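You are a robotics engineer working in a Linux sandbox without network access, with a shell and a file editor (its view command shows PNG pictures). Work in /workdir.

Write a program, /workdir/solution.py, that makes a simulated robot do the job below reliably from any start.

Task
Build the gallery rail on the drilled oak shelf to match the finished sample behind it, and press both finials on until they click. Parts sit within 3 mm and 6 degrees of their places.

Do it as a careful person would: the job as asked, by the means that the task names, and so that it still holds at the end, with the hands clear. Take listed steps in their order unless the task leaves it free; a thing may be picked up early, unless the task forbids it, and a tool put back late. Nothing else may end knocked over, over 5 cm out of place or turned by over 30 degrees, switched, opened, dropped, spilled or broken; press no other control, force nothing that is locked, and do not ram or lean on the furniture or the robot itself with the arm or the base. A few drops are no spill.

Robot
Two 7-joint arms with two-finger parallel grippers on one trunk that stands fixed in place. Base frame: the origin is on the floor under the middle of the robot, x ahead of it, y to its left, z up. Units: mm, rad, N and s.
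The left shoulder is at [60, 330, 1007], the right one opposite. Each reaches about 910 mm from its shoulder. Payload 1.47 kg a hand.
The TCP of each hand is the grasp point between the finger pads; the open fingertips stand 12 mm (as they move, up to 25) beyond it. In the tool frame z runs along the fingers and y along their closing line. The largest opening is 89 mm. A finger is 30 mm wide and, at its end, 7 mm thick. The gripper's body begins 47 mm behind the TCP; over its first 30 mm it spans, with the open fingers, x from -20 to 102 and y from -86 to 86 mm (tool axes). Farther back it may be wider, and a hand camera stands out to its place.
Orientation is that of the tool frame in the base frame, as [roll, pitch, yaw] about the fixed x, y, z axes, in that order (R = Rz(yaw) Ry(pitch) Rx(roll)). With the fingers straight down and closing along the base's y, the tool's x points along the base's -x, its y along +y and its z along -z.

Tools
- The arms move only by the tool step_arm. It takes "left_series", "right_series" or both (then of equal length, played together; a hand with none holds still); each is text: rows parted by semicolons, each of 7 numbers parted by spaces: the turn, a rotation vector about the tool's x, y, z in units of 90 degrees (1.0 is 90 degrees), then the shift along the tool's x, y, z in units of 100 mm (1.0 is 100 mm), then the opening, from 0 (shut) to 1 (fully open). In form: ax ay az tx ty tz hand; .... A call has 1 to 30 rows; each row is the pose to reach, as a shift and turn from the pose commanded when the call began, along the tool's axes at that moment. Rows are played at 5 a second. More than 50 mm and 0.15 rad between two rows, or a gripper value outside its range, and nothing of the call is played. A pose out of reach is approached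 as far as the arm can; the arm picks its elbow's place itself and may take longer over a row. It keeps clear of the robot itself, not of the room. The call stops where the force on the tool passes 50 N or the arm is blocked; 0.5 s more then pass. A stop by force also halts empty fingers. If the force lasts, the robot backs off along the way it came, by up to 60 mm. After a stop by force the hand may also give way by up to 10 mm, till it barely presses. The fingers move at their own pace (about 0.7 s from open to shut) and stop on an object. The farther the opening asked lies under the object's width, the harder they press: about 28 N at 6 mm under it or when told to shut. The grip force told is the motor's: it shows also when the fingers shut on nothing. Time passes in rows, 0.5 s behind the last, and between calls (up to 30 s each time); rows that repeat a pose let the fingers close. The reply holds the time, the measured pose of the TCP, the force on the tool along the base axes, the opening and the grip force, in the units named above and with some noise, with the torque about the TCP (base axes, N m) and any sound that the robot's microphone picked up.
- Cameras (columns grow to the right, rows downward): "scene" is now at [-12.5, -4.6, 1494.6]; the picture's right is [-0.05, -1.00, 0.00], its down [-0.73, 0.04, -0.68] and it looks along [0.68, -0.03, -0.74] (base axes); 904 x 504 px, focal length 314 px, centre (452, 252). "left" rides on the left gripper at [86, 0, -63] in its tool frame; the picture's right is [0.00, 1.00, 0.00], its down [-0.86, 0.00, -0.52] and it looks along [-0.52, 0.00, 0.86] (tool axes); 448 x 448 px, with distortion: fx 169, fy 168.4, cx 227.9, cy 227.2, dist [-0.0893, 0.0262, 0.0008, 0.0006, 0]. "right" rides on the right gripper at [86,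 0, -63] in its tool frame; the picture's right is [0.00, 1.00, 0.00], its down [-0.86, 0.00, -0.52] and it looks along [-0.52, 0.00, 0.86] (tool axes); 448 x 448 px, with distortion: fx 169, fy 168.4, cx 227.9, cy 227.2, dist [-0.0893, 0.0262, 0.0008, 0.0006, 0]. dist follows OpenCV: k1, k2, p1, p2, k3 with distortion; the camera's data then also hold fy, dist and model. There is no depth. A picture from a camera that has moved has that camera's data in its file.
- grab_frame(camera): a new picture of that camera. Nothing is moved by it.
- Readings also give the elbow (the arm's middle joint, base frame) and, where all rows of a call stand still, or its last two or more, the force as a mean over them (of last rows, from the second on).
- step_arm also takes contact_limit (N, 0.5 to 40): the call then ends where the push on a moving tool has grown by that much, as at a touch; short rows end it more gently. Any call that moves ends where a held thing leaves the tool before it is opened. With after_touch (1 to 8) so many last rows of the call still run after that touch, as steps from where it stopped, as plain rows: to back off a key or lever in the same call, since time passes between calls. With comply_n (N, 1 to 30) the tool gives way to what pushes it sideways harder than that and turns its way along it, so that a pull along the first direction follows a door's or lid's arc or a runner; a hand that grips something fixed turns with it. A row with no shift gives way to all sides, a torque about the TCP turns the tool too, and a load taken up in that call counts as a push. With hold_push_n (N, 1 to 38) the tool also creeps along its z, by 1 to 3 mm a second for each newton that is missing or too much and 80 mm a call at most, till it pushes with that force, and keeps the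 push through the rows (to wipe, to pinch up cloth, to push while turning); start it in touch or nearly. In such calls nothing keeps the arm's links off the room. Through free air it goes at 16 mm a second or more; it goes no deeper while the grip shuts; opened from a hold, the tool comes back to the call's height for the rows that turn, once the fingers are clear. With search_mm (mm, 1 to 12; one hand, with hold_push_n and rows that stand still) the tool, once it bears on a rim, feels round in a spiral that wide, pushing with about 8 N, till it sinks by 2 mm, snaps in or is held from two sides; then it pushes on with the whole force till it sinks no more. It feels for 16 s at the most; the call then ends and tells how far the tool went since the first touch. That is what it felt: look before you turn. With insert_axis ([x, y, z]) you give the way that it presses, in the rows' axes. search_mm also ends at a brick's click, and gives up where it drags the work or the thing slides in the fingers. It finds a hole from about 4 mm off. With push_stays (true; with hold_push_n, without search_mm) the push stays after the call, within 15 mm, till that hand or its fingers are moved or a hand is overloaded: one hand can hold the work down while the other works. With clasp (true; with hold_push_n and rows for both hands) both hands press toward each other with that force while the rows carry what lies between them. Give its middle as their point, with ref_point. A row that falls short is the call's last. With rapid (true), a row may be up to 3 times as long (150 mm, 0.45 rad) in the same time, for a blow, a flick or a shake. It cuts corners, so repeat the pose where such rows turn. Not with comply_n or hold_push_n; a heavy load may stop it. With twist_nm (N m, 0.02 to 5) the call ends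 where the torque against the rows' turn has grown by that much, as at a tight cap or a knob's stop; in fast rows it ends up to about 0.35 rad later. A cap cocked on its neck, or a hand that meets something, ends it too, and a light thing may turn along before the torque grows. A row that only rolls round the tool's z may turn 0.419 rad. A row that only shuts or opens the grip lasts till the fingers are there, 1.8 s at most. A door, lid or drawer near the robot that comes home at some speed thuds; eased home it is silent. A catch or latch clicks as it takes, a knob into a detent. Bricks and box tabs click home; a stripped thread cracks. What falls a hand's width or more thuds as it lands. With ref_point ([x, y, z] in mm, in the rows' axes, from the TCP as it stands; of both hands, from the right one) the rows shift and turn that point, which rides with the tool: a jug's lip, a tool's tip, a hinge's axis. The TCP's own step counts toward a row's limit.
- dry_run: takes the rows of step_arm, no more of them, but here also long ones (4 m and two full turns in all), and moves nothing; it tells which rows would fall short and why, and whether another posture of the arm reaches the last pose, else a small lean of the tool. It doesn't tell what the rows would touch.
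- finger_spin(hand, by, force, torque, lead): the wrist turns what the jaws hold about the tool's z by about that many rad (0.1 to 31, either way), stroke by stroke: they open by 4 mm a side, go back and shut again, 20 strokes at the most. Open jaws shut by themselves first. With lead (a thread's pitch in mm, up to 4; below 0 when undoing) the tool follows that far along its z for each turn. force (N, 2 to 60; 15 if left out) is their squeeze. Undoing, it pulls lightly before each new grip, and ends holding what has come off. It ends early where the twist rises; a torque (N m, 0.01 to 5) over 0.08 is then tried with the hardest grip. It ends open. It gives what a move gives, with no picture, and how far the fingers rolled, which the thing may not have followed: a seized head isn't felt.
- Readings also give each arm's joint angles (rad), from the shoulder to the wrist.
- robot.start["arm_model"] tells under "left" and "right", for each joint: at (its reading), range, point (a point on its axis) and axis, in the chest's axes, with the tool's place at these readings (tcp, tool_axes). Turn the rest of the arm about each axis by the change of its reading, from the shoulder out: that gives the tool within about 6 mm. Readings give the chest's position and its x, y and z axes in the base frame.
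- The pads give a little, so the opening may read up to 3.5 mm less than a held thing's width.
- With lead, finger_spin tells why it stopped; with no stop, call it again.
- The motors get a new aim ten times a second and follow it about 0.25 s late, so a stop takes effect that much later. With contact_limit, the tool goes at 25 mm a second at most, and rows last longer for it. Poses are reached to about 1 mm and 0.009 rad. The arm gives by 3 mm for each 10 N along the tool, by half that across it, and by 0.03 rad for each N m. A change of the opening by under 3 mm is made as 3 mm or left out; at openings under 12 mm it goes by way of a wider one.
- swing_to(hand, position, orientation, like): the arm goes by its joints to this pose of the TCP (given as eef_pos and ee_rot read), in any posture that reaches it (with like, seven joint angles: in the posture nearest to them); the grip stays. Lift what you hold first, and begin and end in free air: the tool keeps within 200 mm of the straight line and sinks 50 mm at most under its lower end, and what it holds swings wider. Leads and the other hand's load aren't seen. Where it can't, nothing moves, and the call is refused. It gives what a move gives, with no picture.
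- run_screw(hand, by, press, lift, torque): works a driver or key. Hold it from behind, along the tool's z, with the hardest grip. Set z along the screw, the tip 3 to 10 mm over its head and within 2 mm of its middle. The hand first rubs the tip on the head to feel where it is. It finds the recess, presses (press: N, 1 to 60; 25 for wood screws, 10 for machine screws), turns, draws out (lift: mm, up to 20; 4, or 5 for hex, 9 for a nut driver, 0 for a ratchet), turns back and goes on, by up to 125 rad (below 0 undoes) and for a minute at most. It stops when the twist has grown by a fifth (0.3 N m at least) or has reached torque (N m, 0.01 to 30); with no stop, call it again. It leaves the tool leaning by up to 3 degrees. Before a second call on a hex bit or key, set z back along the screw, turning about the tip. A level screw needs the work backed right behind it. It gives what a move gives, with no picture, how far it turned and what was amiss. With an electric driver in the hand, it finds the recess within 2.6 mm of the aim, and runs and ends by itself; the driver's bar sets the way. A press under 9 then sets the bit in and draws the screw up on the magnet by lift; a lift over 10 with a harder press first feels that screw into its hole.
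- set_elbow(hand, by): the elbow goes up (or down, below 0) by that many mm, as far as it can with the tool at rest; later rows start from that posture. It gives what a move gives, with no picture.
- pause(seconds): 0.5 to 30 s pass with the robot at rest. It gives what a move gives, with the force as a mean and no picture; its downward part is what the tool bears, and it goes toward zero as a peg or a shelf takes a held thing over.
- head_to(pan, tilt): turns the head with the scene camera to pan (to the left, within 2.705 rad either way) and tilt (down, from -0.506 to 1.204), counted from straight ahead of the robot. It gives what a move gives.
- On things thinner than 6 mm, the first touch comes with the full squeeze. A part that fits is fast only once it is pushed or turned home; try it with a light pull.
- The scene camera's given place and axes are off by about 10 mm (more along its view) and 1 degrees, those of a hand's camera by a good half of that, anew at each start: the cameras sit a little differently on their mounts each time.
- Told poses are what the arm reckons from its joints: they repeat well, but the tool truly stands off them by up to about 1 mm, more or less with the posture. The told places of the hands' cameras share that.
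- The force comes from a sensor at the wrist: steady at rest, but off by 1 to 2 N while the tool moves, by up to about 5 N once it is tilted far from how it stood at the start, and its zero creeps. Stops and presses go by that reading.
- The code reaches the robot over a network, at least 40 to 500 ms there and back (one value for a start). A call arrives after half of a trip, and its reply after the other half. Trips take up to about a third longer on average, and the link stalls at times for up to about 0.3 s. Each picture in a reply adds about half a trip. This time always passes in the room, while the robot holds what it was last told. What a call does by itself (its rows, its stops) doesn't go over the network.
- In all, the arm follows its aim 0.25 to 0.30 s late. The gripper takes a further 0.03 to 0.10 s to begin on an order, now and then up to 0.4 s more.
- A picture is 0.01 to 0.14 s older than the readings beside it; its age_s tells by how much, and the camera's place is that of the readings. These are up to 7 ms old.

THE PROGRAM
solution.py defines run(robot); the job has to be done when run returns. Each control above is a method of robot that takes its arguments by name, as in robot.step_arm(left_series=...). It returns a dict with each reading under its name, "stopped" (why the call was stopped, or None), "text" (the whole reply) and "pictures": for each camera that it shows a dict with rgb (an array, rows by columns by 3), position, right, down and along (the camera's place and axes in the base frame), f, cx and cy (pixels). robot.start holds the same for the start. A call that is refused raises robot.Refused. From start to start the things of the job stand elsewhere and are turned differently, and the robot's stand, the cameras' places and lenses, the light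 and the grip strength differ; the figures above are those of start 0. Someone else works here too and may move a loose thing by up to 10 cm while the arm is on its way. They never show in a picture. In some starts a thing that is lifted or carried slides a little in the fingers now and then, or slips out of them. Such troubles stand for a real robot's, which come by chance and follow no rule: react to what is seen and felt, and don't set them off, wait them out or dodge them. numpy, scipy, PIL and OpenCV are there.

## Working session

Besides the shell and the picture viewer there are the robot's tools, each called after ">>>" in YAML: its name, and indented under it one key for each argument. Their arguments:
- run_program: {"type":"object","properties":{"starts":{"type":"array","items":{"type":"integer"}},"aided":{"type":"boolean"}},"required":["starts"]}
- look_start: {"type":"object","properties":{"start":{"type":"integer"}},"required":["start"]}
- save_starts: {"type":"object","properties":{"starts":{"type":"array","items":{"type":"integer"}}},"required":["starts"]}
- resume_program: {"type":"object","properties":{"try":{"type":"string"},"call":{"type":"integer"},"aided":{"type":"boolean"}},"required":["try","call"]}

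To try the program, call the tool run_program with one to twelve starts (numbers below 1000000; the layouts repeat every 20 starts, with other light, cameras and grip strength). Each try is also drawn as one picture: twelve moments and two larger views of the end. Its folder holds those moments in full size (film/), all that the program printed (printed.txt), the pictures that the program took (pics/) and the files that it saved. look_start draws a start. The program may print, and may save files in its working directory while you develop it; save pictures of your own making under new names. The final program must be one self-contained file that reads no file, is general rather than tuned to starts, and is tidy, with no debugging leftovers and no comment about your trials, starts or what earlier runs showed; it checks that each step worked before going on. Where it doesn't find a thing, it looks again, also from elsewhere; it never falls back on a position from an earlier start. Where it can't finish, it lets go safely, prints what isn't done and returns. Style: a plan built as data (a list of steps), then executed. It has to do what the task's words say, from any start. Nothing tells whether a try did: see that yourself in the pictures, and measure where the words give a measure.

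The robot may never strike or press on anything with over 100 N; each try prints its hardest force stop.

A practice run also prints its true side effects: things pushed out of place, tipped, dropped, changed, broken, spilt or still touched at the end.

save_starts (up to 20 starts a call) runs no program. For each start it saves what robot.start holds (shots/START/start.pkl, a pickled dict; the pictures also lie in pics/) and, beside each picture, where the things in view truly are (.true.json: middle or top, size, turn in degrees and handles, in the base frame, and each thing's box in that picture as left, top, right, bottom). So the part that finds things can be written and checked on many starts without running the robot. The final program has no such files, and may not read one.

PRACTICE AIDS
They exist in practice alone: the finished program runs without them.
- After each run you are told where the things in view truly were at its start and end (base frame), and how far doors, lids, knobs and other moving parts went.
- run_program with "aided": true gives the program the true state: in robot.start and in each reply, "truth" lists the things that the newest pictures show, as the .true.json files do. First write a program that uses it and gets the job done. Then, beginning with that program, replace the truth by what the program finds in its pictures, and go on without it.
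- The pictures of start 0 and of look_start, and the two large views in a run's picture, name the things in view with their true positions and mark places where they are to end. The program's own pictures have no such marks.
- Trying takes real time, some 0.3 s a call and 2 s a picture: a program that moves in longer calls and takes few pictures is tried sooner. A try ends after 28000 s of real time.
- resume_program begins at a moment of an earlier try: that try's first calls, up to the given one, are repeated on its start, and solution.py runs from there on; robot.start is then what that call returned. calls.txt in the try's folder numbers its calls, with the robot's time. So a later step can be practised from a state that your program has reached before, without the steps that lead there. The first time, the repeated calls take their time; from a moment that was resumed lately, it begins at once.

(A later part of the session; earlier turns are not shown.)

```bash
cd /workdir; cat dev/src/60_bench* dev/src/70_plan*
```

```text
# ---------------------------------------------------------------- the bench: what is where

TABLE_GUESS, CLUTTER_HEIGHT = 740.0, 110.0
FAINT, HUNCH, SURE = 0.45, 0.62, 0.85


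class Bench:
    """Finds the parts and keeps track of them."""

    def __init__(self, robot):
        self.arms = [Arm(robot, "left"), Arm(robot, "right")]
        self.things, self.shelf, self.rack = [], None, None
        self.table, self.clutter = TABLE_GUESS, np.zeros(CHART_SHAPE, bool)
        self.failed_grips = []

    @property
    def resting(self):
        return [thing for thing in self.things if not isinstance(thing.carrier, Arm)]

    @property
    def floor(self):
        """The height that an empty hand keeps above on its way."""
        return max([self.table + 90] + [thing.corners[:, 2].max() for thing in self.resting]) + 14

    def relief(self):
        """The chart of heights that a loaded hand keeps above on its way."""
        chart = np.maximum(relief_of(self.resting, self.table), self.table + CLUTTER_HEIGHT * self.clutter)
        return ndimage.maximum_filter(chart, 13) + 12

    def others(self, thing):
        return [other for other in self.things if other is not thing]

    def use(self, arm):
        for other in self.arms:
            if other is not arm:
                other.park(self.floor)

    def look_from(self, arm, position, yaw=None, lean=20):
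        self.use(arm)
        position = np.array(position, float)
        pose = arm.eye(position, arm.bearing(position) if yaw is None else yaw, lean)
        arm.travel(pose, min(self.floor, pose[2, 3]), FULL_GAP)
        return arm.look()

    def overview(self, arm, shift=0.0):
        return [self.look_from(arm, (640 + shift, arm.sign * y + shift, self.table + 300)) for y in (400, 130)]

    @staticmethod
    def nearest(views, point, count=1):
        """The views of one camera that show a point best."""
        views = sorted(views, key=lambda view: norm(view.camera[:3, 3] - point) + 1e3 * ~view.shows(point[None])[0])
        return [view for view in views if view.arm is views[0].arm][:count]

    # ------------------------------------------------------------ the first look

    def survey(self):
        """Finds the shelf, fits each camera's seat on it, then finds the rack and all parts."""
        for arm in self.arms:
            arm.park(self.floor)
        views = [view for arm in self.arms for view in self.calibrate(arm)]
        for shift in (40, -40, None):
            if self.find_rack(views):
                break
            if shift is None:
                raise Trouble("the rack was not found")
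            views = [view for arm in self.arms for view in self.overview(arm, shift)]
        self.map_clutter(views, 50)
        self.find_missing(views)
        self.map_clutter(views, 10)

    def calibrate(self, arm):
        for shift in (0, 40, -40):
            views = self.overview(arm, shift)
            level = self.table + SHELF_HEIGHT
            _, middle, yaw = match(woodiness(plan_view(views, level)), 160, 400)
            guesses = [frame((*middle, level), yaw + turn) for turn in (0, 180)]
            pose, share = best_fit(SHELF, guesses, views[1:], [], np.array([20, 20, 20, 1, 1, 5]), spans=(16, 8, 4, 2))
            note("shelf", steps_of(pose), share)  #D
            if share > 0.8:
                break
        else:
            raise Trouble("the shelf was not found")
        shelf, side = Thing(SHELF, frame((*pose[:2, 3], level), heading(pose[:, 0]))), arm.sign
        close = [self.look_from(arm, shelf.pose[:3, 3] + (x, side * y, z), side * yaw, lean)
                 for x, y, z, yaw, lean in ((-70, 20, 210, -20, 20), (-30, 60, 190, 65, 15),
                                            (0, 80, 170, -15, -12), (-50, 90, 210, -95, 42))]
        shelf.local, share = fit(shelf, views[1:] + close, [], np.array([10, 10, 10, 0.2, 0.2, 5]),
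                                 spans=(16, 8, 4, 2, 2), mount_spread=np.array([8, 8, 15, 1, 1, 1]))
        note("calibrated", arm.side, steps_of(shelf.pose), share, steps_of(arm.mount))  #D
        if share < 0.7:
            raise Trouble(f"the {arm.side} camera could not be fitted to the shelf")
        if self.shelf is None:
            self.shelf, self.table = shelf, shelf.pose[2, 3] - SHELF_HEIGHT
            self.things.append(shelf)
        else:
            arm.offset = self.shelf.pose[:3, 3] - shelf.pose[:3, 3]
            arm.aim = frame(arm.offset) @ arm.aim
            arm.read(arm.reply)
            for view in views:
                view.tool = frame(arm.offset) @ view.tool
        return views

    def find_rack(self, views):
        """Finds the rack, and tells the dark posts in it from the spindles."""
        chart = woodiness(plan_view(views, self.table + RACK_HEIGHT))
        blank(chart, self.shelf, 7)
        _, middle, yaw = match(chart, 84, 200)
        self.rack = Thing(RACK, frame((*middle, self.table + RACK_HEIGHT), yaw))
        pegs = [Thing(POST, frame(hole), self.rack) for hole in RACK_HOLES]
        view, = self.nearest(views, self.rack.middle)
        self.rack.local, share = fit(self.rack, [view], pegs, LOOSE)
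        note("rack", steps_of(self.rack.pose), share)  #D
        if share < 0.6:
            return False
        light = [sample(view.rgb, view.pixels(place(peg.pose, np.outer((38, 42, 46), UP)))[None])[..., 0].mean()
                 for peg in pegs]
        note("peg light", np.array(light))  #D
        for index in np.argsort(light)[PARTS[POST]:]:
            pegs[index].kind = SPINDLE
        self.things += [self.rack] + pegs
        return True

    def map_clutter(self, views, least):
        """Charts whatever is at least so wide and is neither table, mat nor a known thing."""
        rgb = plan_view(views, self.table)
        clutter = np.uint8((woodiness(rgb) > 0.8) | (rgb[..., 1] > 1.6 * np.median(rgb[..., 1])))
        for thing in self.things:
            blank(clutter, thing, 35)
        self.clutter = cv2.morphologyEx(clutter, cv2.MORPH_OPEN, np.ones([int(least / CELL)] * 2, np.uint8)) > 0

    def room(self, points, ignore=None):
        """How far points on the table lie from anything that is not bare table."""
        bare = np.uint8(~self.clutter)
        for thing in self.others(ignore):
            blank(bare, thing, 0)
        return look_up(ndimage.distance_transform_edt(np.pad(bare[1:-1, 1:-1], 1)) * CELL, points)

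    # ------------------------------------------------------------ looking again

    def grounded(self, kind, pose):
        return raised(pose, max(0, self.table - place(pose, kind.corners)[:, 2].min()))

    def refresh(self, thing, views):
        """Measures a loose part anew; tells whether it is about where it was believed to be."""
        pose, share = fit(thing, views, self.others(thing), LOOSE)
        note("refresh", thing.kind.name, steps_of(frame(-thing.middle) @ pose @ inv(thing.pose) @ frame(thing.middle)), share)  #D
        found = share > (0.4 if thing.carrier else 0.7)
        if found:
            thing.put(self.grounded(thing.kind, pose), thing.carrier)
        return found

    def refresh_base(self, base, views, point):
        """The same for shelf or rack, exact at one point: the camera may be a little off in height and tilt."""
        pivot = frame(point)
        pose, share = fit(base, views, self.others(base), ASLANT, pivot)
        step = steps_of(inv(pivot) @ pose @ inv(base.pose) @ pivot)
        note("refresh", base.kind.name, step, share)  #D
        if share > 0.4:
            base.local = pivot @ nudge(step * [1, 1, 0, 0, 0, 1]) @ inv(pivot) @ base.pose
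        return share > 0.4

    @staticmethod
    def is_there(thing, views):
        """Whether a peg hides the dark dot of its hole, or a finial the pale rail round its pin."""
        rings = [thing.pose[:3, 3] + np.c_[radius * RING[::2], np.zeros(12)] for radius in (1.2, 6.8)]
        colours = [sample(view.rgb, view.pixels(np.array(rings))) for view in views
                   if view.shows(rings[0]).all() and unit(view.camera[:3, 3] - rings[0][0])[2] > 0.6]
        if thing.kind is FINIAL:
            signs = [np.median(redness(outer)) / 0.016 for _, outer in colours]
        else:
            signs = [np.median(inner[:, 0]) / np.sort(outer[:, 0])[2] / 0.62 for inner, outer in colours]
        note("   there?", thing.kind.name, thing.pose[:3, 3], np.array(signs))  #D
        return not signs or np.median(signs) > 1

    def free_holes(self, kind):
        """The spots in the shelf and the rack that no peg is known to stand in."""
        spots = [Thing(kind, frame(hole), base) for base, holes in ((self.shelf, SHELF.holes), (self.rack, RACK_HOLES))
                 for hole in holes]
        return [spot for spot in spots if not any(thing.pegged and same_place(thing, spot) for thing in self.things)]

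    def take_stock(self, shift, seats):
        """Looks the whole bench over, forgets the parts that are gone and searches for all that are missing."""
        views = []
        for arm in sorted(self.arms, key=lambda arm: arm.parked):
            spots = [self.shelf.middle + (0, arm.sign * y, 0) for y in (20, 130)]
            spots += [self.rack.middle] if self.rack.middle[1] * arm.sign > 0 else []
            views += [self.look_from(arm, (x + shift / 2, y + shift / 2, self.floor + 112)) for x, y, _ in spots]
            views += self.overview(arm, shift)
        for base in (self.shelf, self.rack):
            self.find_base(base, views)
        for thing in [thing for thing in self.things if thing.kind in PARTS]:
            near = self.nearest(views, thing.middle, 2)
            if thing.rough or not (thing.carrier or self.refresh(thing, near)):
                self.things.remove(thing)
            elif thing.carrier and thing.kind is FINIAL and not self.is_there(thing, near):
                self.things.remove(thing)
        self.find_missing(views, seats)

    def find_base(self, base, views):
        """Follows the shelf or the rack to where it now stands."""
        if self.refresh_base(base, self.nearest(views, base.middle, 2), base.middle):
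            return
        chart = woodiness(plan_view(views, base.pose[2, 3]))
        blank(chart, self.rack if base is self.shelf else self.shelf, 7)
        _, middle, yaw = match(chart, *np.ptp(base.kind.corners, axis=0)[:2])
        before, turn = base.local, wrap(2 * (yaw - heading(base.pose[:, 0]))) / 2
        base.local = frame((*middle, before[2, 3]), heading(before[:, 0]) + turn)
        if not self.refresh_base(base, self.nearest(views, base.middle, 2), base.middle):
            base.local = before
            raise Trouble(f"the {base.kind.name} was not found")

    def find_missing(self, views, seats=()):
        """Searches for the parts that are not accounted for, the large ones first."""
        wood = np.max([woodiness(plan_view(views, self.table + height)) for height in (10, 30)], axis=0) > 0.5
        wood &= ~ndimage.binary_dilation(self.clutter, iterations=8)
        cells = AREA[0] + 2 * CELL * np.argwhere(wood[::2, ::2])
        for kind, count in PARTS.items():
            for _ in range(count - sum(thing.kind is kind for thing in self.things)):
                self.find(kind, views, cells, [seat for seat in seats if seat.kind is kind])

    def find(self, kind, views, cells, seats):
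        """Follows up the leads to one part. It may also have dropped into a hole, or onto one of the seats."""
        if kind in PEGS:
            seats = [spot for spot in self.free_holes(kind) if self.is_there(spot, views)]
        elif kind is FINIAL:
            seats = [seat for seat in seats if self.is_there(seat, self.nearest(views, seat.middle, 2))]
        found = [(HUNCH, Thing(kind, seat.local, seat.carrier, rough=not kind.round)) for seat in seats]
        for lead, spot in Search(kind, views, self.things, self.table).leads(cells, 4):
            if lead > FAINT:
                score, thing = self.examine(kind, spot)
                note("lead", kind.name, lead, spot, "->", score, thing.middle, thing.pose[2, :3], "rough" * thing.rough)  #D
                found += [(score, thing)] if score > FAINT else []
                if score - self.doubt(thing) > SURE:
                    break
        if found:
            self.things.append(max(found, key=lambda lead: lead[0] - self.doubt(lead[1]))[1])
        note("FOUND" if found else "NOT FOUND", kind.name, self.things[-1].middle, self.things[-1].carrier and "seat")  #D

    def doubt(self, thing):
        """Grows with each time that the fingers failed to take something at about that place."""
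        return 0.09 * sum(norm(pose[:2, 3] - thing.middle[:2]) < 45 for pose in self.failed_grips)

    def examine(self, kind, spot):
        """Looks at a lead from close by: how sure it is that the part lies there, and the part as measured."""
        arm = min(self.arms, key=lambda arm: norm(arm.shoulder - spot[:3]))
        views = [self.look_from(arm, (*(spot[:2] + 45 * side), self.floor + 112)) for side in RING[4::8]]
        search = Search(kind, views, self.things, self.table)
        (score, spot), bed = max(((search.hone(spot, bed), bed) for bed in kind.beds), key=lambda lead: lead[0][0])
        thing = Thing(kind, poses_of(spot[None])[0] @ bed, rough=True)
        if spot[2] - self.table < (20 if kind.round else 6) and (kind.round or abs(spot[4]) < 900 / search.length):
            guesses = [frame((*spot[:2], self.table), spot[3] + turn) @ bed for bed in kind.beds
                       for turn in range(0, 360, 45 if kind is FINIAL else 180)]
            pose, share = best_fit(kind, guesses, views, self.things, LOOSE, spans=(6, 3, 2, 2))
            note("   fit", share, pose[2])  #D
            if share > 0.75 and place(pose, kind.corners)[:, 2].min() < self.table + 5:
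                return 1.0, Thing(kind, self.grounded(kind, pose))
        return score, thing


# ---------------------------------------------------------------- choosing arm, grip and way

Leg = namedtuple("Leg", "cost arm thing grip start goal spot", defaults=[None] * 6)
HOVER, RELAY_COST = 55.0, 2.0


def cheapest(legs):
    return min(legs, key=lambda leg: leg.cost, default=Leg(np.inf))


class Planner(Bench):
    """Finds the easiest way to move a part. A leg is one move with one grip, from where it is to a spot."""

    def crowding(self, tools, thing, width, gap):
        """How little room the hand has round a thing at each of a stack of tool poses; infinite if it has none."""
        hand = place(tools, np.vstack([corners(box) for box in (*hand_boxes(gap)[:8], *hand_boxes(width))]))
        clear = hand[..., 2] - self.table
        for plank in (other for other in self.others(thing) if not other.kind.round):
            clear = np.minimum(clear, box_distance(place(inv(plank.pose), hand), plank.kind.boxes))
        free = (clear[:, :128].min(axis=1) > 1.2) & (clear[:, 128:].min(axis=1) > 6)
        cost = np.where(free, 0.0, np.inf)
        solid = np.vstack([place(other.pose, other.kind.skin) for other in self.others(thing)])
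        coarse = self.clutter[::4, ::4]
        cells = AREA[0] + CELL * 4 * np.argwhere(coarse & ~ndimage.binary_erosion(coarse))
        unknown = np.vstack([np.c_[cells, np.full(len(cells), self.table + height)] for height in (50, 100, 150)])
        for points, least, wanted in ((solid, 1.5, 8.0), (unknown, -np.inf, 12.0)):
            points = points[box_distance(points[:, :2], [np.percentile(tools[:, :2, 3], (0, 100), axis=0)]) < 170]
            if len(points) and free.any():
                space = box_distance(place(np.float32(inv(tools[free])), np.float32(points)), hand_boxes(gap)).min(axis=1)
                cost[free] += np.where(space < least, np.inf, np.minimum(np.maximum(0, 1 - space / wanted) ** 2, 3))
        return cost

    def access(self, thing, spot, ways):
        """For each arm and grip, how awkward it is to hold the thing at a spot, and the tool's best pose for it."""
        tools = standings(spot)[None] @ np.array([way.local for way in ways])[:, None]
        strain = np.array([np.maximum(arm.strain(tools), arm.strain(raised(tools, HOVER))) for arm in self.arms])
        cost = np.where(strain > 1.5, np.inf, strain + [(arm.posture(tools)[2] / 200) ** 2 for arm in self.arms])
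        for size in {(way.width, way.gap) for way in ways}:
            chosen = np.isfinite(cost).any(axis=0) & np.array([[(way.width, way.gap) == size] for way in ways])
            if chosen.any():
                cost[:, chosen] += self.crowding(tools[chosen], thing, *size)
        return cost.min(axis=2), tools[np.arange(len(ways)), cost.argmin(axis=2)]

    def legs(self, thing, starts, ways, ends, only=None):
        """The easiest leg from each start to one of the ends, which are given as (spot, cost of going on from there)."""
        ends = [(spot, rest) for spot, rest in ends if rest < np.inf]
        if not (ends and ways):
            return [Leg(np.inf)] * len(starts)
        tips = thing.kind is FINIAL and not starts[0].upright and not ends[0][0].rough
        arrivals = [self.access(thing, tipped(spot) if tips else spot, ways) for spot, _ in ends]
        onward = np.array([cost + rest for (cost, _), (_, rest) in zip(arrivals, ends)]) + [way.cost for way in ways]
        found = []
        for start in starts:
            cost, takes = self.access(thing, start, ways)
            cost[[only not in (None, arm) for arm in self.arms]] = np.inf
            total = cost + self.misgiving(takes) + onward
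            end, arm, way = np.unravel_index(np.argmin(total), total.shape)
            grip, spot = ways[way]._replace(local=inv(start.pose) @ takes[arm, way]), ends[end][0]
            goal = Thing(thing.kind, None)
            goal.put(arrivals[end][1][arm, way] @ inv(grip.local), spot.carrier)
            found.append(Leg(total.min(), self.arms[arm], thing, grip, start, goal, spot))
        return found

    def misgiving(self, tools):
        """A cost for the tool poses that are much like one at which a grip failed."""
        return sum(2.0 * (norm((tools - pose)[..., :3, :] * [25, 25, 25, 1], axis=(-2, -1)) < 12)
                   for pose in self.failed_grips)

    def routes(self, thing, starts, goals, relay=True):
        """The first leg of the easiest way to one of the goals, from each of some spots that the thing may have."""
        ends = [(goal, 0.0) for goal in goals if thing.kind is not FINIAL or starts[0].upright]
        stops = self.stops(thing) if relay else []
        if stops:
            ends += [(stop, RELAY_COST + leg.cost) for stop, leg in zip(stops, self.routes(thing, stops, goals, False))]
        return self.legs(thing, starts, fine_grips(thing.kind, starts[0].upright), ends)

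    def stops(self, thing):
        """Where a part can be set down on its way, to be taken anew."""
        kind = thing.kind
        if kind is LONG_RAIL:
            height = PEG_BODY + RAIL_HEIGHT * 0.75
            return [Thing(kind, frame((x, 5, height), 90, 1.1), self.shelf) for x in (0, 30, 55)]
        if kind is FINIAL:
            points = np.array([(x, y, self.table) for x in (540, 590) for y in range(-160, 161, 80)])
            return [Thing(kind, frame(point)) for point in points[self.room(points, thing) > 35]]
        spots = self.free_holes(kind) if kind in PEGS else [
            Thing(kind, frame((18 * np.cos(np.radians(yaw)) ** 2, y, 0), yaw), self.shelf)
            for y in (-72, 0, 72) for yaw in range(0, 360, 30)]
        return [spot for spot in spots if self.is_free(spot, self.others(thing))]

    @staticmethod
    def is_free(spot, things):
        return all(box_distance(place(inv(spot.pose) @ thing.pose, thing.kind.skin), spot.kind.boxes).min() > 6
                   for thing in things if thing.kind in PARTS)

    def table_spots(self, thing, bed):
        """Roomy spots on the bare table, left, right and midway, for a part on one of its beds, with their costs."""
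        yaws, zones = range(0, 360, 30), np.arange(-450, 451, 25)[:36].reshape(3, -1)
        poses = np.array([[[frame((x, y, self.table), yaw) for x in range(535, 760, 20) for y in zone]
                           for zone in zones] for yaw in yaws]) @ bed
        room = self.room(place(poses, thing.kind.skin[::4]), thing).min(axis=-1)
        distance = norm(poses[..., :3, 3] - thing.pose[:3, 3], axis=-1)
        cost = np.where(room > 10, 3 * np.maximum(0, 1 - room / 50) ** 2 + distance / 500, np.inf)
        cost += np.maximum(0, poses[..., 0, 3] - 620) / 300
        return [(Thing(thing.kind, row[np.argmin(costs)], rough=True), costs.min())
                for row, costs in zip(poses.reshape(-1, *poses.shape[2:]), cost.reshape(-1, cost.shape[2]))
                if costs.min() < np.inf]

    def table_leg(self, thing, bed, ways, goals, arm=None):
        """The easiest leg onto the bare table, to a spot from where the part can be brought on."""
        ends = self.table_spots(thing, bed)
        spots = [spot for spot, _ in ends]
        if not spots:
            return Leg(np.inf)
        onward = [self.handover(thing, spot)[0] for spot in spots] if spots[0].overturned else \
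            self.routes(thing, spots, goals)
        ends = [(spot, cost + min(leg.cost, 15)) for (spot, cost), leg in zip(ends, onward)]
        return self.legs(thing, [Thing(thing.kind, thing.pose, rough=True)], ways, ends, arm)[0]

    def handover(self, rail, spot):
        """How best to take a rail at a spot so that passing it on turns it upward; the taker's grip; the new bed."""
        found = []
        for (index, giver), yaw in itertools.product(enumerate(self.arms), (0, 180)):
            give, take, turned = passing_grips(spot, giver.sign, yaw)
            if turned[2, 2] > spot.bed[2, 2] + 0.5:
                found.append((Leg(self.access(rail, spot, [give])[0][index, 0], giver, rail, give), take, turned))
        return min(found, key=lambda option: option[0].cost)
```

```bash
cd /workdir; cat dev/src/80_work* dev/src/90_run*
```

```text
# ---------------------------------------------------------------- handling

ENTRY = {SPINDLE: 10.0, POST: 10.0, SHORT_RAIL: 24.0, LONG_RAIL: 17.0, FINIAL: 10.0}
PAD = np.array([[-15.0, 0, 25], [15, 0, 25]])
FIRM = np.array([0.6, 0.8, 0.6, 0.3, 0.7, 0.3])
SLACK = np.array([3.0, 0.8, 3.0, 1.0, 8.0, 0.3])
WIGGLES = [(1, 0), (-1, 1), (-1, -1), (1, -1)]
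RETRIES = np.vstack([(0, 0), 2 * RING[::8], (0, 0), 2 * RING[4::8], 3.6 * RING[::3]])
NEST, ROLLS = 10.0, range(-35, 36, 5)


class Handler(Planner):
    """Takes, carries, puts down and presses."""
    origin = None

    def check_base(self, arm, thing, view):
        """Measures anew what a thing stands on; if the hand hides too much of it, from further back."""
        base, here = thing.carrier, arm.aim
        if not self.refresh_base(base, [view], thing.middle):
            arm.travel(frame((0, 0, 30) + 90 * arm.inward) @ here, self.relief())
            if not self.refresh_base(base, [arm.look()], thing.middle):
                raise Trouble(f"the {base.kind.name} is not where it was")
            arm.travel(here, self.relief())

    # ------------------------------------------------------------ taking

    def pick(self, arm, thing, grip):
        kind = thing.kind
        self.use(arm)
        away = -(thing.pose @ grip.local)[:3, 2] if thing.rough and kind is FINIAL else UP
        hover = frame(HOVER * away) @ thing.pose @ grip.local
        extra = max(0, arm.shortfall(hover, self.relief(), FULL_GAP))
        arm.travel(raised(hover, extra), self.floor, FULL_GAP)
        view = arm.look()
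        if thing.carrier:
            self.check_base(arm, thing, view)
        if not (thing.pegged or thing.rough or self.refresh(thing, [view])):
            self.things.remove(thing)
            raise Trouble(f"the {kind.name} is not where it was")
        goal = thing.pose @ grip.local
        above = max(thing.corners[:, 2].max() - place(goal, PAD)[:, 2].min(), 0) + (8 if thing.rough else 4)
        arm.follow([arm.aim], grip.gap, rest=2)
        arm.follow([frame(HOVER * away) @ goal, frame((above + 8) * away) @ goal], stride=20)
        arm.settle(frame(above * away) @ goal, PAD.mean(axis=0), 0.6)
        if not self.close_on(arm, goal, away, grip, 7.0 if thing.rough else 3.5):
            self.things.remove(thing)
            self.failed_grips.append(goal)
            raise Trouble(f"the fingers did not get hold of the {kind.name}")
        self.origin = Thing(kind, thing.local, thing.carrier)
        arm.take(thing)
        if thing.rough:
            if not arm.follow([frame((25 if away is UP else HOVER) * away + 3 * UP) @ arm.aim], stride=5, contact_limit=10):
                raise Trouble(f"the {kind.name} is caught")
        else:
            arm.follow([raised(arm.aim, 4), raised(arm.aim, 14)])

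    @staticmethod
    def close_on(arm, goal, away, grip, slack):
        """Goes the last bit to a grip and shuts the fingers; tells whether they met the part and nothing else."""
        if not arm.follow([frame(away * (away @ (goal - arm.pose)[:3, 3])) @ arm.aim], stride=5, contact_limit=6):
            note("touched at", away @ (arm.pose - goal)[:3, 3], arm.force)  #D
            if away @ (arm.pose - goal)[:3, 3] > slack:
                return False
            arm.follow([frame(1.5 * away) @ arm.aim])
        arm.grip(0)
        note("gripped", arm.opening, arm.force, steps_of(inv(goal) @ arm.pose))  #D
        return (grip.width - 2.5 if slack < 5 else 4) < arm.opening < grip.width + 6

    def lookout(self, arm, near):
        """A pose like the given one and near it, in which the load hangs low over bare table."""
        thing = arm.load
        shifts = np.array([(x, y, 0) for x in range(-312, 97, 12) for y in range(-240, 241, 12)], float)
        poses = np.tile(near, (len(shifts), 1, 1))
        poses[:, :3, 3] += shifts
        poses[:, 2, 3] += arm.shortfall(poses, self.relief()) + 1
        eyes, points = (poses @ arm.mount)[:, None, :3, 3], place(poses @ thing.local, thing.kind.skin[::7])
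        behind = eyes + (points - eyes) * (eyes[..., 2:] - self.table) / (eyes - points)[..., 2:]
        room = self.room(np.concatenate([behind, points], axis=1), thing)
        cost = norm(shifts, axis=1) + 2 * poses[:, 2, 3] + 100 * arm.strain(poses)
        return poses[np.argmin(cost + 25 * np.maximum(0, 16 - room).mean(axis=1))]

    def check_load(self, arm, goal, doubtful):
        """Looks at the held part against bare table near its goal, to learn how it sits in the fingers.

        A peg seen from its end shows little of its tilt, and a finial none, so there a poor fit is no ground for doubt.
        """
        thing, kind = arm.load, arm.load.kind
        if kind is FINIAL and arm.slid:
            raise Trouble("the finial has shifted in the fingers")
        arm.travel(self.lookout(arm, goal.pose @ inv(thing.local)), self.relief())
        if arm.slid:
            arm.rise(SLIDE)
        view, others = arm.look(), self.others(thing)
        pads = view.tool @ frame((0, 0, fingertip(kind.width) - 9))
        pose, share = fit(thing, [view], others, FIRM, pads)
        note("in hand", steps_of(inv(pads) @ pose @ inv(thing.pose) @ pads), share, "at", thing.middle)  #D
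        end_on = kind.round and unit(view.camera[:3, 3] - thing.middle) @ thing.pose[:3, 2] > 0.93
        if kind is not FINIAL and (doubtful or arm.slid or share < 0.7 and not end_on):
            swivels = np.arange(-2, 3) * 600 / np.ptp(kind.corners, axis=0).max()
            guesses = [pads @ frame(lean=swivel) @ inv(pads) @ raised(thing.pose, -slide)
                       for slide in (-5, 0, 6, 12, 18) for swivel in swivels]
            other, better = best_fit(kind, guesses, [view], others, SLACK, pivot=pads)
            note("in hand, slack", steps_of(inv(pads) @ other @ inv(thing.pose) @ pads), better)  #D
            if better > max(share + 0.15 * (not arm.slid), 0.65):
                pose, share = other, better
        if share > 0.4:
            thing.put(pose, arm)
        arm.slid = False
        return view

    # ------------------------------------------------------------ putting

    def aim_at(self, arm, goal, entry, doubtful):
        """Measures load and goal anew, and leaves the load hanging over the goal."""
        thing = arm.load
        view = self.check_load(arm, goal, doubtful)
        arm.travel(raised(goal.pose @ inv(thing.local), entry + 30), self.relief())
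        if goal.carrier:
            self.check_base(arm, goal, arm.look())
        arm.tare()
        if thing.kind in PEGS:
            self.gauge_peg(arm, goal, view)

    def gauge_peg(self, arm, goal, view):
        """Touches the top beside the hole, which tells how far the peg's foot hangs down."""
        peg, entry = arm.load, ENTRY[arm.load.kind]
        aside = 8 * unit((goal.carrier.middle - goal.middle) * [1, 1, 0])
        arm.follow([frame(aside + (0, 0, entry + 10)) @ goal.pose @ inv(peg.local)], rest=2)
        if arm.touch(24) and not arm.slid:
            error = peg.pose[2, 3] - goal.pose[2, 3] - entry
            note("flat off by", error)  #D
            peg.put(raised(peg.pose, -error), arm)
            if abs(error) > 2:
                seen = Thing(peg.kind, view.tool @ peg.local)
                foot = frame(seen.pose[:3, 3] - entry * seen.pose[:3, 2], tool_angles(view.tool)[0])
                pose, share = fit(seen, [view], self.others(peg), SLACK * [1, 1, 0.03, 1, 1, 1], foot)
                note("in hand, pinned", steps_of(inv(foot) @ pose @ inv(seen.pose) @ foot), share)  #D
                peg.local = inv(view.tool) @ pose if share > 0.65 else peg.local
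        arm.rise(goal.pose[2, 3] + entry + 6 - peg.pose[2, 3])

    @staticmethod
    def seat(arm, goal, entry):
        """Lowers the load, going where a chamfer pushes it; tells whether it went all the way down."""
        height = entry + 4
        for count, wiggle in enumerate(2 * WIGGLES):
            if not arm.touch(height + 7) or arm.slid:
                break
            height, push = arm.load.pose[2, 3] - goal.pose[2, 3], arm.force - arm.zero
            note("put at", steps_of(inv(goal.pose) @ arm.load.pose), arm.opening)  #D
            if height < 4:
                return height > -4
            entered = height < entry - 1.2
            drag = DRIFT * push[2] * arm.inward[:2]
            deflected = norm(push[:2] - drag) > 0.2 * push[2] + 0.2 and norm(push[:2]) > 0.25 * push[2]
            if not (entered or deflected and count < 2):
                break
            arm.follow([frame((*(unit(push[:2]) if deflected else wiggle), 3)) @ arm.aim], rest=1)
        return False

    def put_down(self, arm, goal, entry):
        """Brings the load onto its place; entry is the height above it at which pins and holes first meet."""
        thing = arm.load
        for attempt, shift in enumerate(RETRIES):
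            if attempt % 4 == 0 or arm.slid:
                self.aim_at(arm, goal, entry, attempt > 0)
            if arm.slid:
                continue
            key = place(thing.local, np.array([[0, 0, thing.kind.foot]]))[0]
            pose = frame((*shift, entry + 4)) @ goal.pose @ inv(thing.local)
            arm.settle(pose, key, 0.4 if entry else 2, 0.15 if thing.kind is LONG_RAIL else 0.4)
            note("put", np.array(shift), "from", steps_of(inv(goal.pose) @ thing.pose))  #D
            if self.seat(arm, goal, entry):
                return
            height = thing.pose[2, 3] - goal.pose[2, 3]
            arm.slid |= not -4 < height < entry + 3
            arm.rise(max(entry + 6 - height, 6))
        raise Trouble(f"the {thing.kind.name} would not go onto its place")

    def let_go(self, arm, spot, gap):
        thing, arm.load = arm.load, None
        thing.local, thing.carrier, thing.rough = spot.local, spot.carrier, spot.rough
        arm.aim[2, 3] = arm.pose[2, 3]
        arm.grip(gap)
        arm.rise(45)

    def lay(self, arm, above):
        """Lowers the load from a pose just over the table until it touches, and lets go."""
        thing = arm.load
        arm.travel(above, self.relief())
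        arm.rise(-35, stride=2, contact_limit=3)
        self.let_go(arm, Thing(thing.kind, thing.pose, rough=True), arm.opening + OPEN_BY)

    def unload(self, arm):
        """Gets a hand empty and clear: a peg goes back into its hole, any other part onto the table."""
        with suppress(Trouble):
            if arm.holding and self.origin.pegged:
                self.put_down(arm, self.origin, ENTRY[arm.load.kind])
                self.let_go(arm, self.origin, arm.opening + OPEN_BY)
        with suppress(Trouble):
            if arm.holding:
                self.lay(arm, self.lookout(arm, frame((min(0, 600 - arm.aim[0, 3]), 0, 0)) @ arm.aim))
        if arm.load:
            self.things.remove(arm.load)
            arm.load = None
        if not arm.parked:
            arm.grip(arm.gap or arm.opening + OPEN_BY)
            arm.rise(50)
            arm.park(self.floor)

    def pass_over(self, giver, taker, grip):
        """Passes a rail from one hand to the other, which comes at it from a quarter turn further round."""
        rail = giver.load
        giver.travel(tool((580, 0, self.floor + 50), roll=-45 * giver.sign), self.relief())
        goal = rail.pose @ grip.local
        taker.travel(goal @ frame((0, 0, -60)), self.floor, grip.gap)
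        if not self.close_on(taker, goal, -goal[:3, 2], grip, 3.5):
            taker.grip(grip.gap)
            taker.follow([goal @ frame((0, 0, -60))])
            self.use(giver)
            raise Trouble(f"the {rail.kind.name} could not be passed to the other hand")
        taker.take(rail)
        giver.load = None
        giver.grip(giver.opening + OPEN_BY)
        giver.follow([giver.aim @ frame((0, 0, -60))])
        self.use(taker)

    # ------------------------------------------------------------ pressing

    def bear_on(self, thing, point, poses, gap, most):
        """Presses down on a point of a thing with the fingertips, until it clicks or the push has grown to most.

        Tells whether it clicked, and how far above their pose the fingers stayed.
        """
        ways = [Grip(pose, (roll / 25) ** 2, gap, gap + 20) for roll, pose in zip(ROLLS, poses)]
        cost, poses = self.access(thing, Thing(FINIAL, frame(point)), ways)
        index = np.unravel_index(np.argmin(cost + [way.cost for way in ways]), cost.shape)
        if cost[index] == np.inf:
            raise Trouble(f"the {thing.kind.name} cannot be reached to press on it")
        arm, pose = self.arms[index[0]], poses[index]
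        self.use(arm)
        arm.travel(raised(pose, 30), self.floor, gap)
        arm.settle(raised(pose, 12), PAD.mean(axis=0), 0.8)
        arm.tare()
        push, clicked, moving = 0.0, False, True
        while moving and not clicked and push < most and arm.pose[2, 3] > pose[2, 3] - 12:
            drift, step = (arm.pose - pose)[:3, 3] * [1, 1, 0], 3 if push < 36 else 1.5
            shift = step * (DRIFT * arm.inward * (push > 1) - UP) - 0.5 * drift
            moving = arm.follow([frame(shift) @ arm.aim], rest=2) and arm.aim[2, 3] > pose[2, 3] - 60
            push = (arm.force - arm.zero)[2]
            clicked = any(sound in arm.reply.get("heard", "") for sound in ("snap", "click"))
            note("press", tool_angles(pose), arm.aim[:3, 3] - pose[:3, 3], arm.pose[:3, 3] - pose[:3, 3], arm.force - arm.zero, arm.opening)  #D
        height = arm.pose[2, 3] - pose[2, 3]
        arm.follow([raised(pose, max(height, 0) + 2)], stride=10)
        arm.follow([raised(pose, 40)], 30)
        return clicked, height

    def click_on(self, finial):
        """Presses on a finial with its top nested between the fingertips; tells whether it clicked.

        Slanted fingers are set a little short, or they would push the post over outward.
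        """
        poses = [tool((0, -np.sign(roll), 15), 0, 0, roll) @ frame((0, 0, -7 - fingertip(NEST))) for roll in ROLLS]
        return self.bear_on(finial, finial.pose[:3, 3], poses, NEST, 44)[0]

    def tamp(self, rail, point):
        """Presses on a rail's top with the edge of the shut fingers; tells how far it stands proud."""
        poses = [tool(0, 0, 0, roll) @ frame((0, -7 * np.sign(roll), -fingertip(0))) for roll in ROLLS]
        return self.bear_on(rail, point, poses, 0, 7)[1]

# ---------------------------------------------------------------- the job

MOVES, MISHAPS = 70, 14


class Step:
    """Something to do for one of some goals on the shelf. Steps of one stage may be done in any order."""

    def __init__(self, stage, text, action, goals):
        self.stage, self.text, self.action, self.goals = stage, text, action, goals
        self.kind, self.thing = goals[0].kind, None


class Builder(Handler):
    """Works through a plan, and picks up again after a mishap."""
    plan = ()

    @property
    def todo(self):
        return [step for step in self.plan if step.thing not in self.things]

    @property
    def stage(self):
        return [step for step in self.todo if step.stage == self.todo[0].stage]

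    @property
    def unplaced(self):
        return [thing for thing in self.things if thing.kind in PARTS and all(thing is not s.thing for s in self.plan)]

    def goals_for(self, kind):
        return [goal for step in self.todo if step.kind is kind for goal in step.goals]

    def build(self, plan):
        self.plan, mishaps, stocked = plan, 0, True
        for _ in range(MOVES):
            if not self.todo or mishaps > MISHAPS:
                return
            try:
                if not stocked:
                    seats = [step.goals[0] for step in self.stage if step.action is Builder.bring]
                    self.take_stock((0, 40, -40)[(mishaps - 1) % 3], seats)
                    stocked = True
                checkpoint(self)  #D
                self.advance()
            except Trouble as trouble:
                print(f"Mishap: {trouble}.")
                note("TROUBLE", trouble)  #D
                mishaps, stocked = mishaps + 1, False
                for arm in sorted(self.arms, key=lambda arm: arm.parked):
                    self.unload(arm)

    def advance(self):
        """Makes the most urgent move that there is a way for."""
        needed = [thing for thing in self.unplaced if any(thing.kind is step.kind for step in self.stage)]
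        moves = [(Builder.clear_away, thing) for thing in self.unplaced if thing.rough and self.doubt(thing) < 0.15]
        moves += [(step.action, step) for step in self.stage]
        moves += [(Builder.turn_over, thing) for thing in needed if thing.overturned and not thing.rough]
        moves += [(Builder.clear_away, thing) for thing in needed if not thing.pegged]
        if not any(move(self, subject) for move, subject in moves):
            raise Trouble(f"no way to {self.todo[0].text}")

    def bring(self, step):
        """Brings a part to the step's goal, or one leg nearer to it."""
        things = [thing for thing in self.unplaced if thing.kind is step.kind and not (thing.rough or thing.overturned)]
        leg = Leg(np.inf)
        for relay in (False, True):
            for thing in things if leg.cost > RELAY_COST else ():
                in_the_way = [other for other in self.unplaced if other is not thing]
                goals = [goal for goal in step.goals if self.is_free(goal, in_the_way)]
                leg = cheapest([leg] + self.routes(thing, readings(thing), goals, relay))
        if leg.cost == np.inf:
            return False
        report(step.text, leg)  #D
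        arm, thing = leg.arm, leg.thing
        met = [step for step in self.stage if step.kind is thing.kind and same_place(step.goals[0], leg.spot)]
        thing.put(leg.start.pose, thing.carrier)
        self.pick(arm, thing, leg.grip)
        self.put_down(arm, leg.goal, ENTRY[thing.kind] if met or thing.kind in PEGS else 0.0)
        self.let_go(arm, leg.spot, leg.grip.gap)
        if thing.kind.round and thing.carrier:
            arm.grip(FULL_GAP)
            if not self.is_there(thing, [arm.look()]):
                self.things.remove(thing)
                raise Trouble(f"the {thing.kind.name} did not stay where it was put")
        for step in met:
            step.thing = thing
        return True

    def press(self, step):
        finial = next(thing for thing in self.things if thing.kind is FINIAL and same_place(thing, step.goals[0]))
        if not self.click_on(finial):
            raise Trouble("a finial did not click")
        step.thing = finial
        return True

    def bed_in(self, step):
        """Presses a rail down at the step's spot. A long rail that stays proud is laid anew."""
        spot, = step.goals
        laying = min((other for other in self.plan if other.kind is step.kind and other.action is Builder.bring),
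                     key=lambda other: norm(other.thing.middle - spot.middle))
        if self.tamp(laying.thing, spot.pose[:3, 3] + RAIL_HEIGHT * UP) > 2.5:
            if step.kind is LONG_RAIL:
                laying.thing = None
            raise Trouble(f"the {step.kind.name} stands proud")
        step.thing = laying.thing
        return True

    def clear_away(self, thing):
        """Lays a part on a roomy spot of the bare table."""
        ways = rough_grips(thing.kind, thing.bed)
        cost, takes = self.access(thing, Thing(thing.kind, thing.pose, rough=True), ways)
        cost = (cost + self.misgiving(takes)).min(axis=0) + [way.cost for way in ways]
        ways = [ways[index] for index in np.argsort(cost)[:24] if cost[index] < np.inf]
        leg = self.table_leg(thing, thing.bed, ways, self.goals_for(thing.kind)) if ways else Leg(np.inf)
        if leg.cost < np.inf:
            report("clear away", leg)  #D
            thing.rough = True
            self.pick(leg.arm, thing, leg.grip)
            self.lay_out(leg)
        return leg.cost < np.inf

    def turn_over(self, rail):
        """Gives a rail that lies on its side or back a quarter turn."""
        leg, grip, bed = self.handover(rail, rail)
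        if leg.cost < np.inf:
            note("===== turn over", leg.arm.side, rail.pose[2, :3], leg.cost)  #D
            taker = next(arm for arm in self.arms if arm is not leg.arm)
            self.pick(leg.arm, rail, leg.grip)
            self.pass_over(leg.arm, taker, grip)
            self.lay_out(self.table_leg(rail, bed, [grip], self.goals_for(rail.kind), taker))
        return leg.cost < np.inf

    def lay_out(self, leg):
        """Ends a leg onto the table, and measures the part there."""
        if leg.cost == np.inf:
            raise Trouble("there is no room on the table")
        thing, bed = leg.thing, leg.spot.bed
        self.lay(leg.arm, raised(leg.goal.pose @ inv(thing.local), 15))
        self.things.remove(thing)
        there = leg.spot.pose @ inv(bed)
        score, thing = self.examine(thing.kind, np.r_[there[:3, 3], heading(there[:, 0]), 0])
        note("laid", score, thing.middle, thing.pose[2, :3], thing.rough)  #D
        if thing.rough:
            raise Trouble(f"the {thing.kind.name} is not where it was laid")
        self.things.append(thing)


def make_plan(bench):
    """Pegs first, from the far end toward the rack; the short rails lie under the long one's laps."""
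    def goals(kind, *poses):
        return [Thing(kind, pose, bench.shelf) for pose in poses]

    plan = []
    for hole in sorted(SHELF.holes, key=lambda hole: -norm(place(bench.shelf.pose, hole[None]) - bench.rack.middle)):
        kind = POST if hole[0] < 0 and abs(hole[1]) > 150 else SPINDLE
        plan.append(Step(1, f"stand a {kind.name}", Builder.bring, goals(kind, frame(hole))))
    for y in (-180, 180):
        plan.append(Step(2, "lay a short rail", Builder.bring, goals(SHORT_RAIL, frame((0, y, PEG_BODY)))))
    either_way = [frame((-62, 0, PEG_BODY), yaw) for yaw in (90, -90)]
    plan.append(Step(3, "lay the long rail", Builder.bring, goals(LONG_RAIL, *either_way)))
    for y in (144, -144):
        plan.append(Step(4, "press the long rail down", Builder.bed_in, goals(LONG_RAIL, frame((-62, y, PEG_BODY)))))
    for stage, y in ((5, -180), (7, 180)):
        seat = goals(FINIAL, frame((-62, y, PEG_BODY + RAIL_HEIGHT)))
        plan.append(Step(stage, "set a finial on its post", Builder.bring, seat))
        plan.append(Step(stage + 1, "press a finial home", Builder.press, seat))
    for y in (180, -180):
        plan.append(Step(9, "press a short rail down", Builder.bed_in, goals(SHORT_RAIL, frame((40, y, PEG_BODY)))))
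    return plan


def run(robot):
    robot = _Log(robot)  #D
    builder = Builder(robot)
    try:
        builder.survey()
        builder.build(make_plan(builder))
        for arm in builder.arms:
            arm.park(builder.floor)
    except Trouble as trouble:
        print(f"Gave up: {trouble}.")
    finally:  #D
        robot.dump()  #D
    for step in builder.todo:
        print(f"Not done: {step.text}.")
```

```bash
cd /workdir; cat dev/shim.py dev/t_fault.py dev/ev.py dev/t_res.py dev/make.sh dev/lg.sh dev/view.py; cat dev/o15.py
```

```text
# ======================= dev shim =======================
import pickle as _pk, time as _time
np.set_printoptions(precision=2, suppress=True, linewidth=170)
class _Log:
    def __init__(s, robot):
        s._r = robot; s.start = robot.start; s.Refused = robot.Refused; s.n = 0; s.last = robot.start; s.calls = 0; s.truth = robot.start.get('truth'); s.moves=[]
    def __getattr__(s, name):
        f = getattr(s._r, name)
        def g(**kw):
            if name == 'step_arm' and s.__dict__.get('drop_in') is not None and 'contact_limit' not in kw:
                key = [k for k in kw if k.endswith('series')][0]; rows = kw[key].split('; ')
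                if float(rows[-1].split()[-1]) > 0.01: s.drop_in = None
                elif len(rows) > s.drop_in:
                    n, s.drop_in = s.drop_in, None; gap = (s.last[key[:-6] + 'opening'] + 5) / 88.7
                    rows = rows[:n] + [rows[n].rsplit(' ', 1)[0] + ' %.3f' % gap] * 2 + rows[n:n + 3]
                    rows += [rows[-1]] * 2
                    kw = {key: '; '.join(rows[:30])}; note('   DEV DROP after row', n)
                else: s.drop_in -= len(rows)
            d = f(**kw); s.calls += 1
            if d.get('truth') is not None: s.truth = d['truth']
            if name == 'grab_frame':
                st = {k: v for k, v in s.last.items() if k not in ('pictures', 'truth', 'arm_model')}
                _pk.dump({'pictures': d['pictures'], 'state': st, 'truth': d.get('truth'), 'calls': s.calls}, open('v%03d.pkl' % s.n, 'wb')); s.n += 1
            elif 'left_eef_pos' in d:
                s.last = d
                s.moves.append((s.calls, name, kw, {k: v for k, v in d.items() if k not in ('pictures', 'arm_model')}))
                extra = {k: v for k, v in d.items() if not k.startswith(('left', 'right', 'chest', 'head', 'time', 'text', 'pictures', 'truth', 'stop'))}
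                if extra: note('   extra', extra)
                if d['stopped'] and 'as much as was asked' not in d['stopped']: note('   STOP', d['stopped'][:90])
            return d
        return g
    def dump(s): _pk.dump(s.moves, open('moves.pkl', 'wb'))
_LOG=[None]
_oi=_Log.__init__
def _ni(s,r): _oi(s,r); _LOG[0]=s
_Log.__init__=_ni
def note(*a):
    L=_LOG[0]
    a=[('%.2f'%x if isinstance(x,(float,np.floating)) else x) for x in a]
    if L is None: print(*a); return
    with open('log.txt','a') as f: print('[c%d v%d t%.0f]'%(L.calls,L.n,L.last['time']),*a,file=f)
def _kinds(): return {k.name:k for k in (SPINDLE,POST,FINIAL,SHORT_RAIL,LONG_RAIL,SHELF,RACK)}
def checkpoint(b):
    L=_LOG[0]
    if L is None: return
    objs=list(b.arms)+list(b.things)
    class P(_pk.Pickler):
        def persistent_id(s,o):
            if isinstance(o,(Turned,Plank)): return ('kind',o.name)
            if isinstance(o,_Log): return ('robot',0)
            if isinstance(o,type) and o.__name__ in ('Arm','Thing','Builder','View','Step'): return ('class',o.__name__)
            if o in (Builder.bring, Builder.press, Builder.bed_in) if callable(o) and not isinstance(o,type) else False: return ('action',o.__name__)
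            return None
        def reducer_override(s,o):
            if isinstance(o,(Arm,Thing,Builder,View,Step)):
                d=dict(o.__dict__)
                if 'reply' in d: d['reply']={k:v for k,v in d['reply'].items() if k not in ('pictures','truth')}
                import copyreg
                return (copyreg._reconstructor,(type(o),object,None),d)
            return NotImplemented
    with open('ck%04d.pkl'%(L.calls+getattr(L,'base',0) if 'base' in L.__dict__ else L.calls),'wb') as f: P(f).dump(b)
def restore(path,robot):
    class U(_pk.Unpickler):
        def persistent_load(s,p):
            return _kinds()[p[1]] if p[0]=='kind' else robot if p[0]=='robot' else getattr(Builder,p[1]) if p[0]=='action' else globals()[p[1]]
    b=U(open(path,'rb')).load()
    if isinstance(robot,_Log):
        robot.calls=int(path[-8:-4]); robot.last=max((a.reply for a in b.arms),key=lambda r:r['time'])
    return b
def bare_arm(robot,side):
    S0=_pk.load(open('/workdir/shots/0/start.pkl','rb')); real=robot.start
    robot.start=S0; a=Arm(robot,side); robot.start=real
    a.read(robot.pause(seconds=0.5)); a.aim=a.pose; a.gap=0
    return a
def true_near(arm):
    T=arm.robot.grab_frame(camera=arm.side)['truth']; T=T['things'] if isinstance(T,dict) else T
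    t=min([t for t in T if 'shelf' not in t['name']],key=lambda t:np.linalg.norm(np.array(t['centre'])-arm.pose[:3,3]))
    return '%s %s tilt %s rel %s shelf %s'%(t['name'],t['centre'],t['tilt'],np.array(t['centre'])-arm.pose[:3,3],T[0]['centre'])

def truth_of(robot):
    T=robot.truth; return T['things'] if isinstance(T,dict) else T

def report(text,leg):
    note("=====",text,"%.2f"%leg.cost,leg.arm.side,leg.thing.middle,tool_angles(leg.thing.pose@leg.grip.local),"grip",leg.grip.local[:3,3],leg.grip.gap,"->",leg.goal.middle,tool_angles(leg.goal.pose@leg.grip.local))

# dev: lets go of some parts on purpose, to practise the recovery
_take=Arm.take; _COUNT={}; _PLAN={}
def _t(s,thing):
    _take(s,thing)
    n=_COUNT[thing.kind.name]=_COUNT.get(thing.kind.name,0)+1
    if (thing.kind.name,n) in _PLAN: s.robot.drop_in=_PLAN[thing.kind.name,n]
Arm.take=_t
_run=run
def run(robot):
    rng=np.random.default_rng(int(abs(robot.start['left_eef_pos'][0]*10+robot.start['pictures']['left']['f']*1000)))
    pool=[('spindle',int(rng.integers(1,9))),('post',int(rng.integers(1,3))),('short rail',int(rng.integers(1,3))),('long rail',1),('finial',int(rng.integers(1,3)))]
    for i in rng.permutation(5)[:NDROP]: _PLAN[pool[i]]=int(rng.integers(1,28 if i<2 else 20))
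    print(_PLAN); _run(robot)
NDROP=3
MISHAPS=9
exec(open('/workdir/dev/o15.py').read().split("if __name__")[0])
KN={'turned spindle':SPINDLE,'dark corner post':POST,'dark finial':FINIAL,'short top rail':SHORT_RAIL,'long top rail':LONG_RAIL}
def truth_in(d,ns):
    out={}
    for n in ns:
        T=pickle.load(open(d+'/v%03d.pkl'%n,'rb'))['truth']; T=T['things'] if isinstance(T,dict) else T
        for t in T:
            if t['name'] in KN and not any(k[0]==t['name'] and norm(np.subtract(k[1],t['centre']))<4 for k in out): out[t['name'],tuple(t['centre'])]=t
    return list(out.values())
def events(pattern):
    seen=set()
    for d in sorted(glob.glob('/workdir/runs/'+pattern)):
        if not os.path.exists(d+'/log.txt'): continue
        L=open(d+'/log.txt').read().split('\n')
        for i,l in enumerate(L):
            if 'TROUBLE' not in l: continue
            m=[x for x in L[i+1:i+40] if 'refresh rack' in x]
            if not m: continue
            c,v=map(int,re.match(r'\[c(\d+) v(\d+)',m[0]).groups()); c0=int(re.match(r'\[c(\d+)',l)[1])
            if c-c0<20: continue
            ns=range(v-9,v); T=truth_in(d,ns); b=loadck(d,c0-1)
            for a in b.arms: a.load=None
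            V=[rawview(b,d,n) for n in ns]
            b.find_base(b.shelf,V)
            b.things=[t for t in b.things if t.kind not in PARTS or not t.rough and any(KN[u['name']] is t.kind and norm(t.middle-u['centre'])<6 for u in T)]
            miss=[u for u in T if not any(KN[u['name']] is t.kind and norm(t.middle-u['centre'])<6 for t in b.things)]
            for u in miss:
                key=(d,u['name'],tuple(u['centre']))
                if key not in seen:
                    seen.add(key); yield d,v,b,V,u
note=lambda *a:None
if __name__=='__main__':
  for d,v,b,V,u in events(sys.argv[1]):
    print(d[-11:],v,u['name'],u['centre'],u['tilt'],u['yaw'])

def run(robot):
    robot = _Log(robot)
    builder = restore(CK, robot)
    try:
        builder.build(builder.plan)
        for arm in builder.arms:
            arm.park(builder.floor)
    except Trouble as trouble:
        print(f"Gave up: {trouble}.")
    finally:
        robot.dump()
    for step in builder.todo:
        print(f"Not done: {step.text}.")
#!/bin/bash
cd /workdir
if [ "$1" = final ]; then cat dev/src/*.py | grep -v '#D$' > solution.py; else cat dev/src/*.py dev/shim.py $1 > solution.py; fi
python -c "import ast;ast.parse(open('solution.py').read())" && wc -l solution.py
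#!/bin/bash
# lg.sh dir from to [exclude]
grep -v "refresh \(rack\|shelf\|long\|short\)\|there?\| touch \|flat off\|press \[${4:+\\|$4}" $1/log.txt | awk -v a=$2 -v b=$3 '{c=substr($1,3)+0; if(c>=a&&c<=b)print}' | sed 's/  */ /g' | cut -c1-190
import sys, pickle, numpy as np
from PIL import Image, ImageDraw
def load(f):
    if f.endswith('.png'): return Image.open(f).convert('RGB')
    d=pickle.load(open(f,'rb'))
    p=d['pictures'] if 'pictures' in d else {'x':d}
    return Image.fromarray(list(p.values())[0]['rgb'])
def sheet(files, scale=2, cols=2, crop=None, rot=True, out='/workdir/dev/v.png'):
    ims=[]
    for f in files:
        im=load(f)
        if crop: im=im.crop(crop)
        if rot: im=im.rotate(180)
        im=im.resize((int(im.width*scale),int(im.height*scale)),Image.BICUBIC)
        ImageDraw.Draw(im).text((4,4),f.split('/')[-1],fill=(255,255,0))
        ims.append(im)
    w=max(i.width for i in ims); h=max(i.height for i in ims)
    W=Image.new('RGB',(w*min(cols,len(ims)),h*((len(ims)+cols-1)//cols)))
    for i,im in enumerate(ims): W.paste(im,((i%cols)*w,(i//cols)*h))
    W.save(out)
if __name__=='__main__':
    import argparse
    a=argparse.ArgumentParser(); a.add_argument('f',nargs='+'); a.add_argument('-s',type=float,default=2); a.add_argument('-c',type=int,default=2); a.add_argument('--crop'); a.add_argument('--norot',action='store_true'); a.add_argument('-o',default='/workdir/dev/v.png')
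    a=a.parse_args()
    sheet(a.f,a.s,a.c,tuple(map(int,a.crop.split(','))) if a.crop else None,not a.norot,a.o)
exec(open('/workdir/dev/off.py').read())
import re,os
def loadck(d,c):
    cks=sorted(int(f[-8:-4]) for f in glob.glob(d+'/ck*.pkl'))
    n=max(k for k in cks if k<=c)
    return restore(d+'/ck%04d.pkl'%n,FakeRobot(S0))
def rawview(b,d,n):
    r=pickle.load(open(d+'/v%03d.pkl'%n,'rb')); side=list(r['pictures'])[0]
    a=[x for x in b.arms if x.side==side][0]; a.read(r['state']); return View(a,r['pictures'][side])
def fit_local(thing,views,others,spread,pivot,reach):
    global find_edges
    fe=find_edges
    def fe2(view,th,pose,o,span):
        m=fe(view,th,pose,o,span)
        if m is None: return m
        k=norm(place(pose,m.points)-pivot[:3,3],axis=1)<reach
        return Marks(m.view,*[x[k] for x in m[1:]])
    find_edges=fe2
    try: return fit(thing,views,others,spread,pivot)
    finally: find_edges=fe
if __name__=='__main__':
  for d in sys.argv[1:]:
    L=open(d+'/log.txt').read().split('\n'); goal=None
    for i,l in enumerate(L):
        m=re.match(r'\[c(\d+) v(\d+) t\d+\] (.*)',l)
        if not m: continue
        c,v,t=int(m[1]),int(m[2]),m[3]
        if t.startswith('====='): goal=np.array(t.split('-> [')[1].split(']')[0].split(),float); head=t; seen=False
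        if t.startswith('in hand'): seen=True
        if t.startswith('refresh shelf') and seen:
            seen=False
            b=loadck(d,c); V=rawview(b,d,v-1); V0=rawview(b,d,v-2); sh=b.shelf
            piv=frame((*goal[:2],sh.pose[2,3]+(0 if 'stand' in head else 60))); loc=place(inv(sh.pose),piv[None,:3,3])
            puts=[]
            for l2 in L[i:]:
                if '=====' in l2: break
                if '] put' in l2: puts.append(l2)
            O=b.others(sh)
            base,_=fit(sh,[V],O,RESTING); p0=place(base,loc)[0]
            out=[]
            for name,(p,s) in dict(six=fit(sh,[V],O,np.array([10,10,1,.3,.3,10]),piv),near=fit_local(sh,[V],O,RESTING,piv,130),look6=fit(sh,[V0],O,np.array([10,10,1,.3,.3,10]),piv),looknear=fit_local(sh,[V0],O,RESTING,piv,130)).items():
                out.append('%s %s %.2f'%(name,(place(p,loc)[0]-p0),s))
            to=np.array(puts[-1].split(' to [')[1].split(']')[0].split(),float)[:3] if puts else np.zeros(3)
            print(c,head[6:22],V.arm.side[0],'%3.0f'%tool_angles(V.tool)[1],len(puts),'to',to,' | '.join(out))
```

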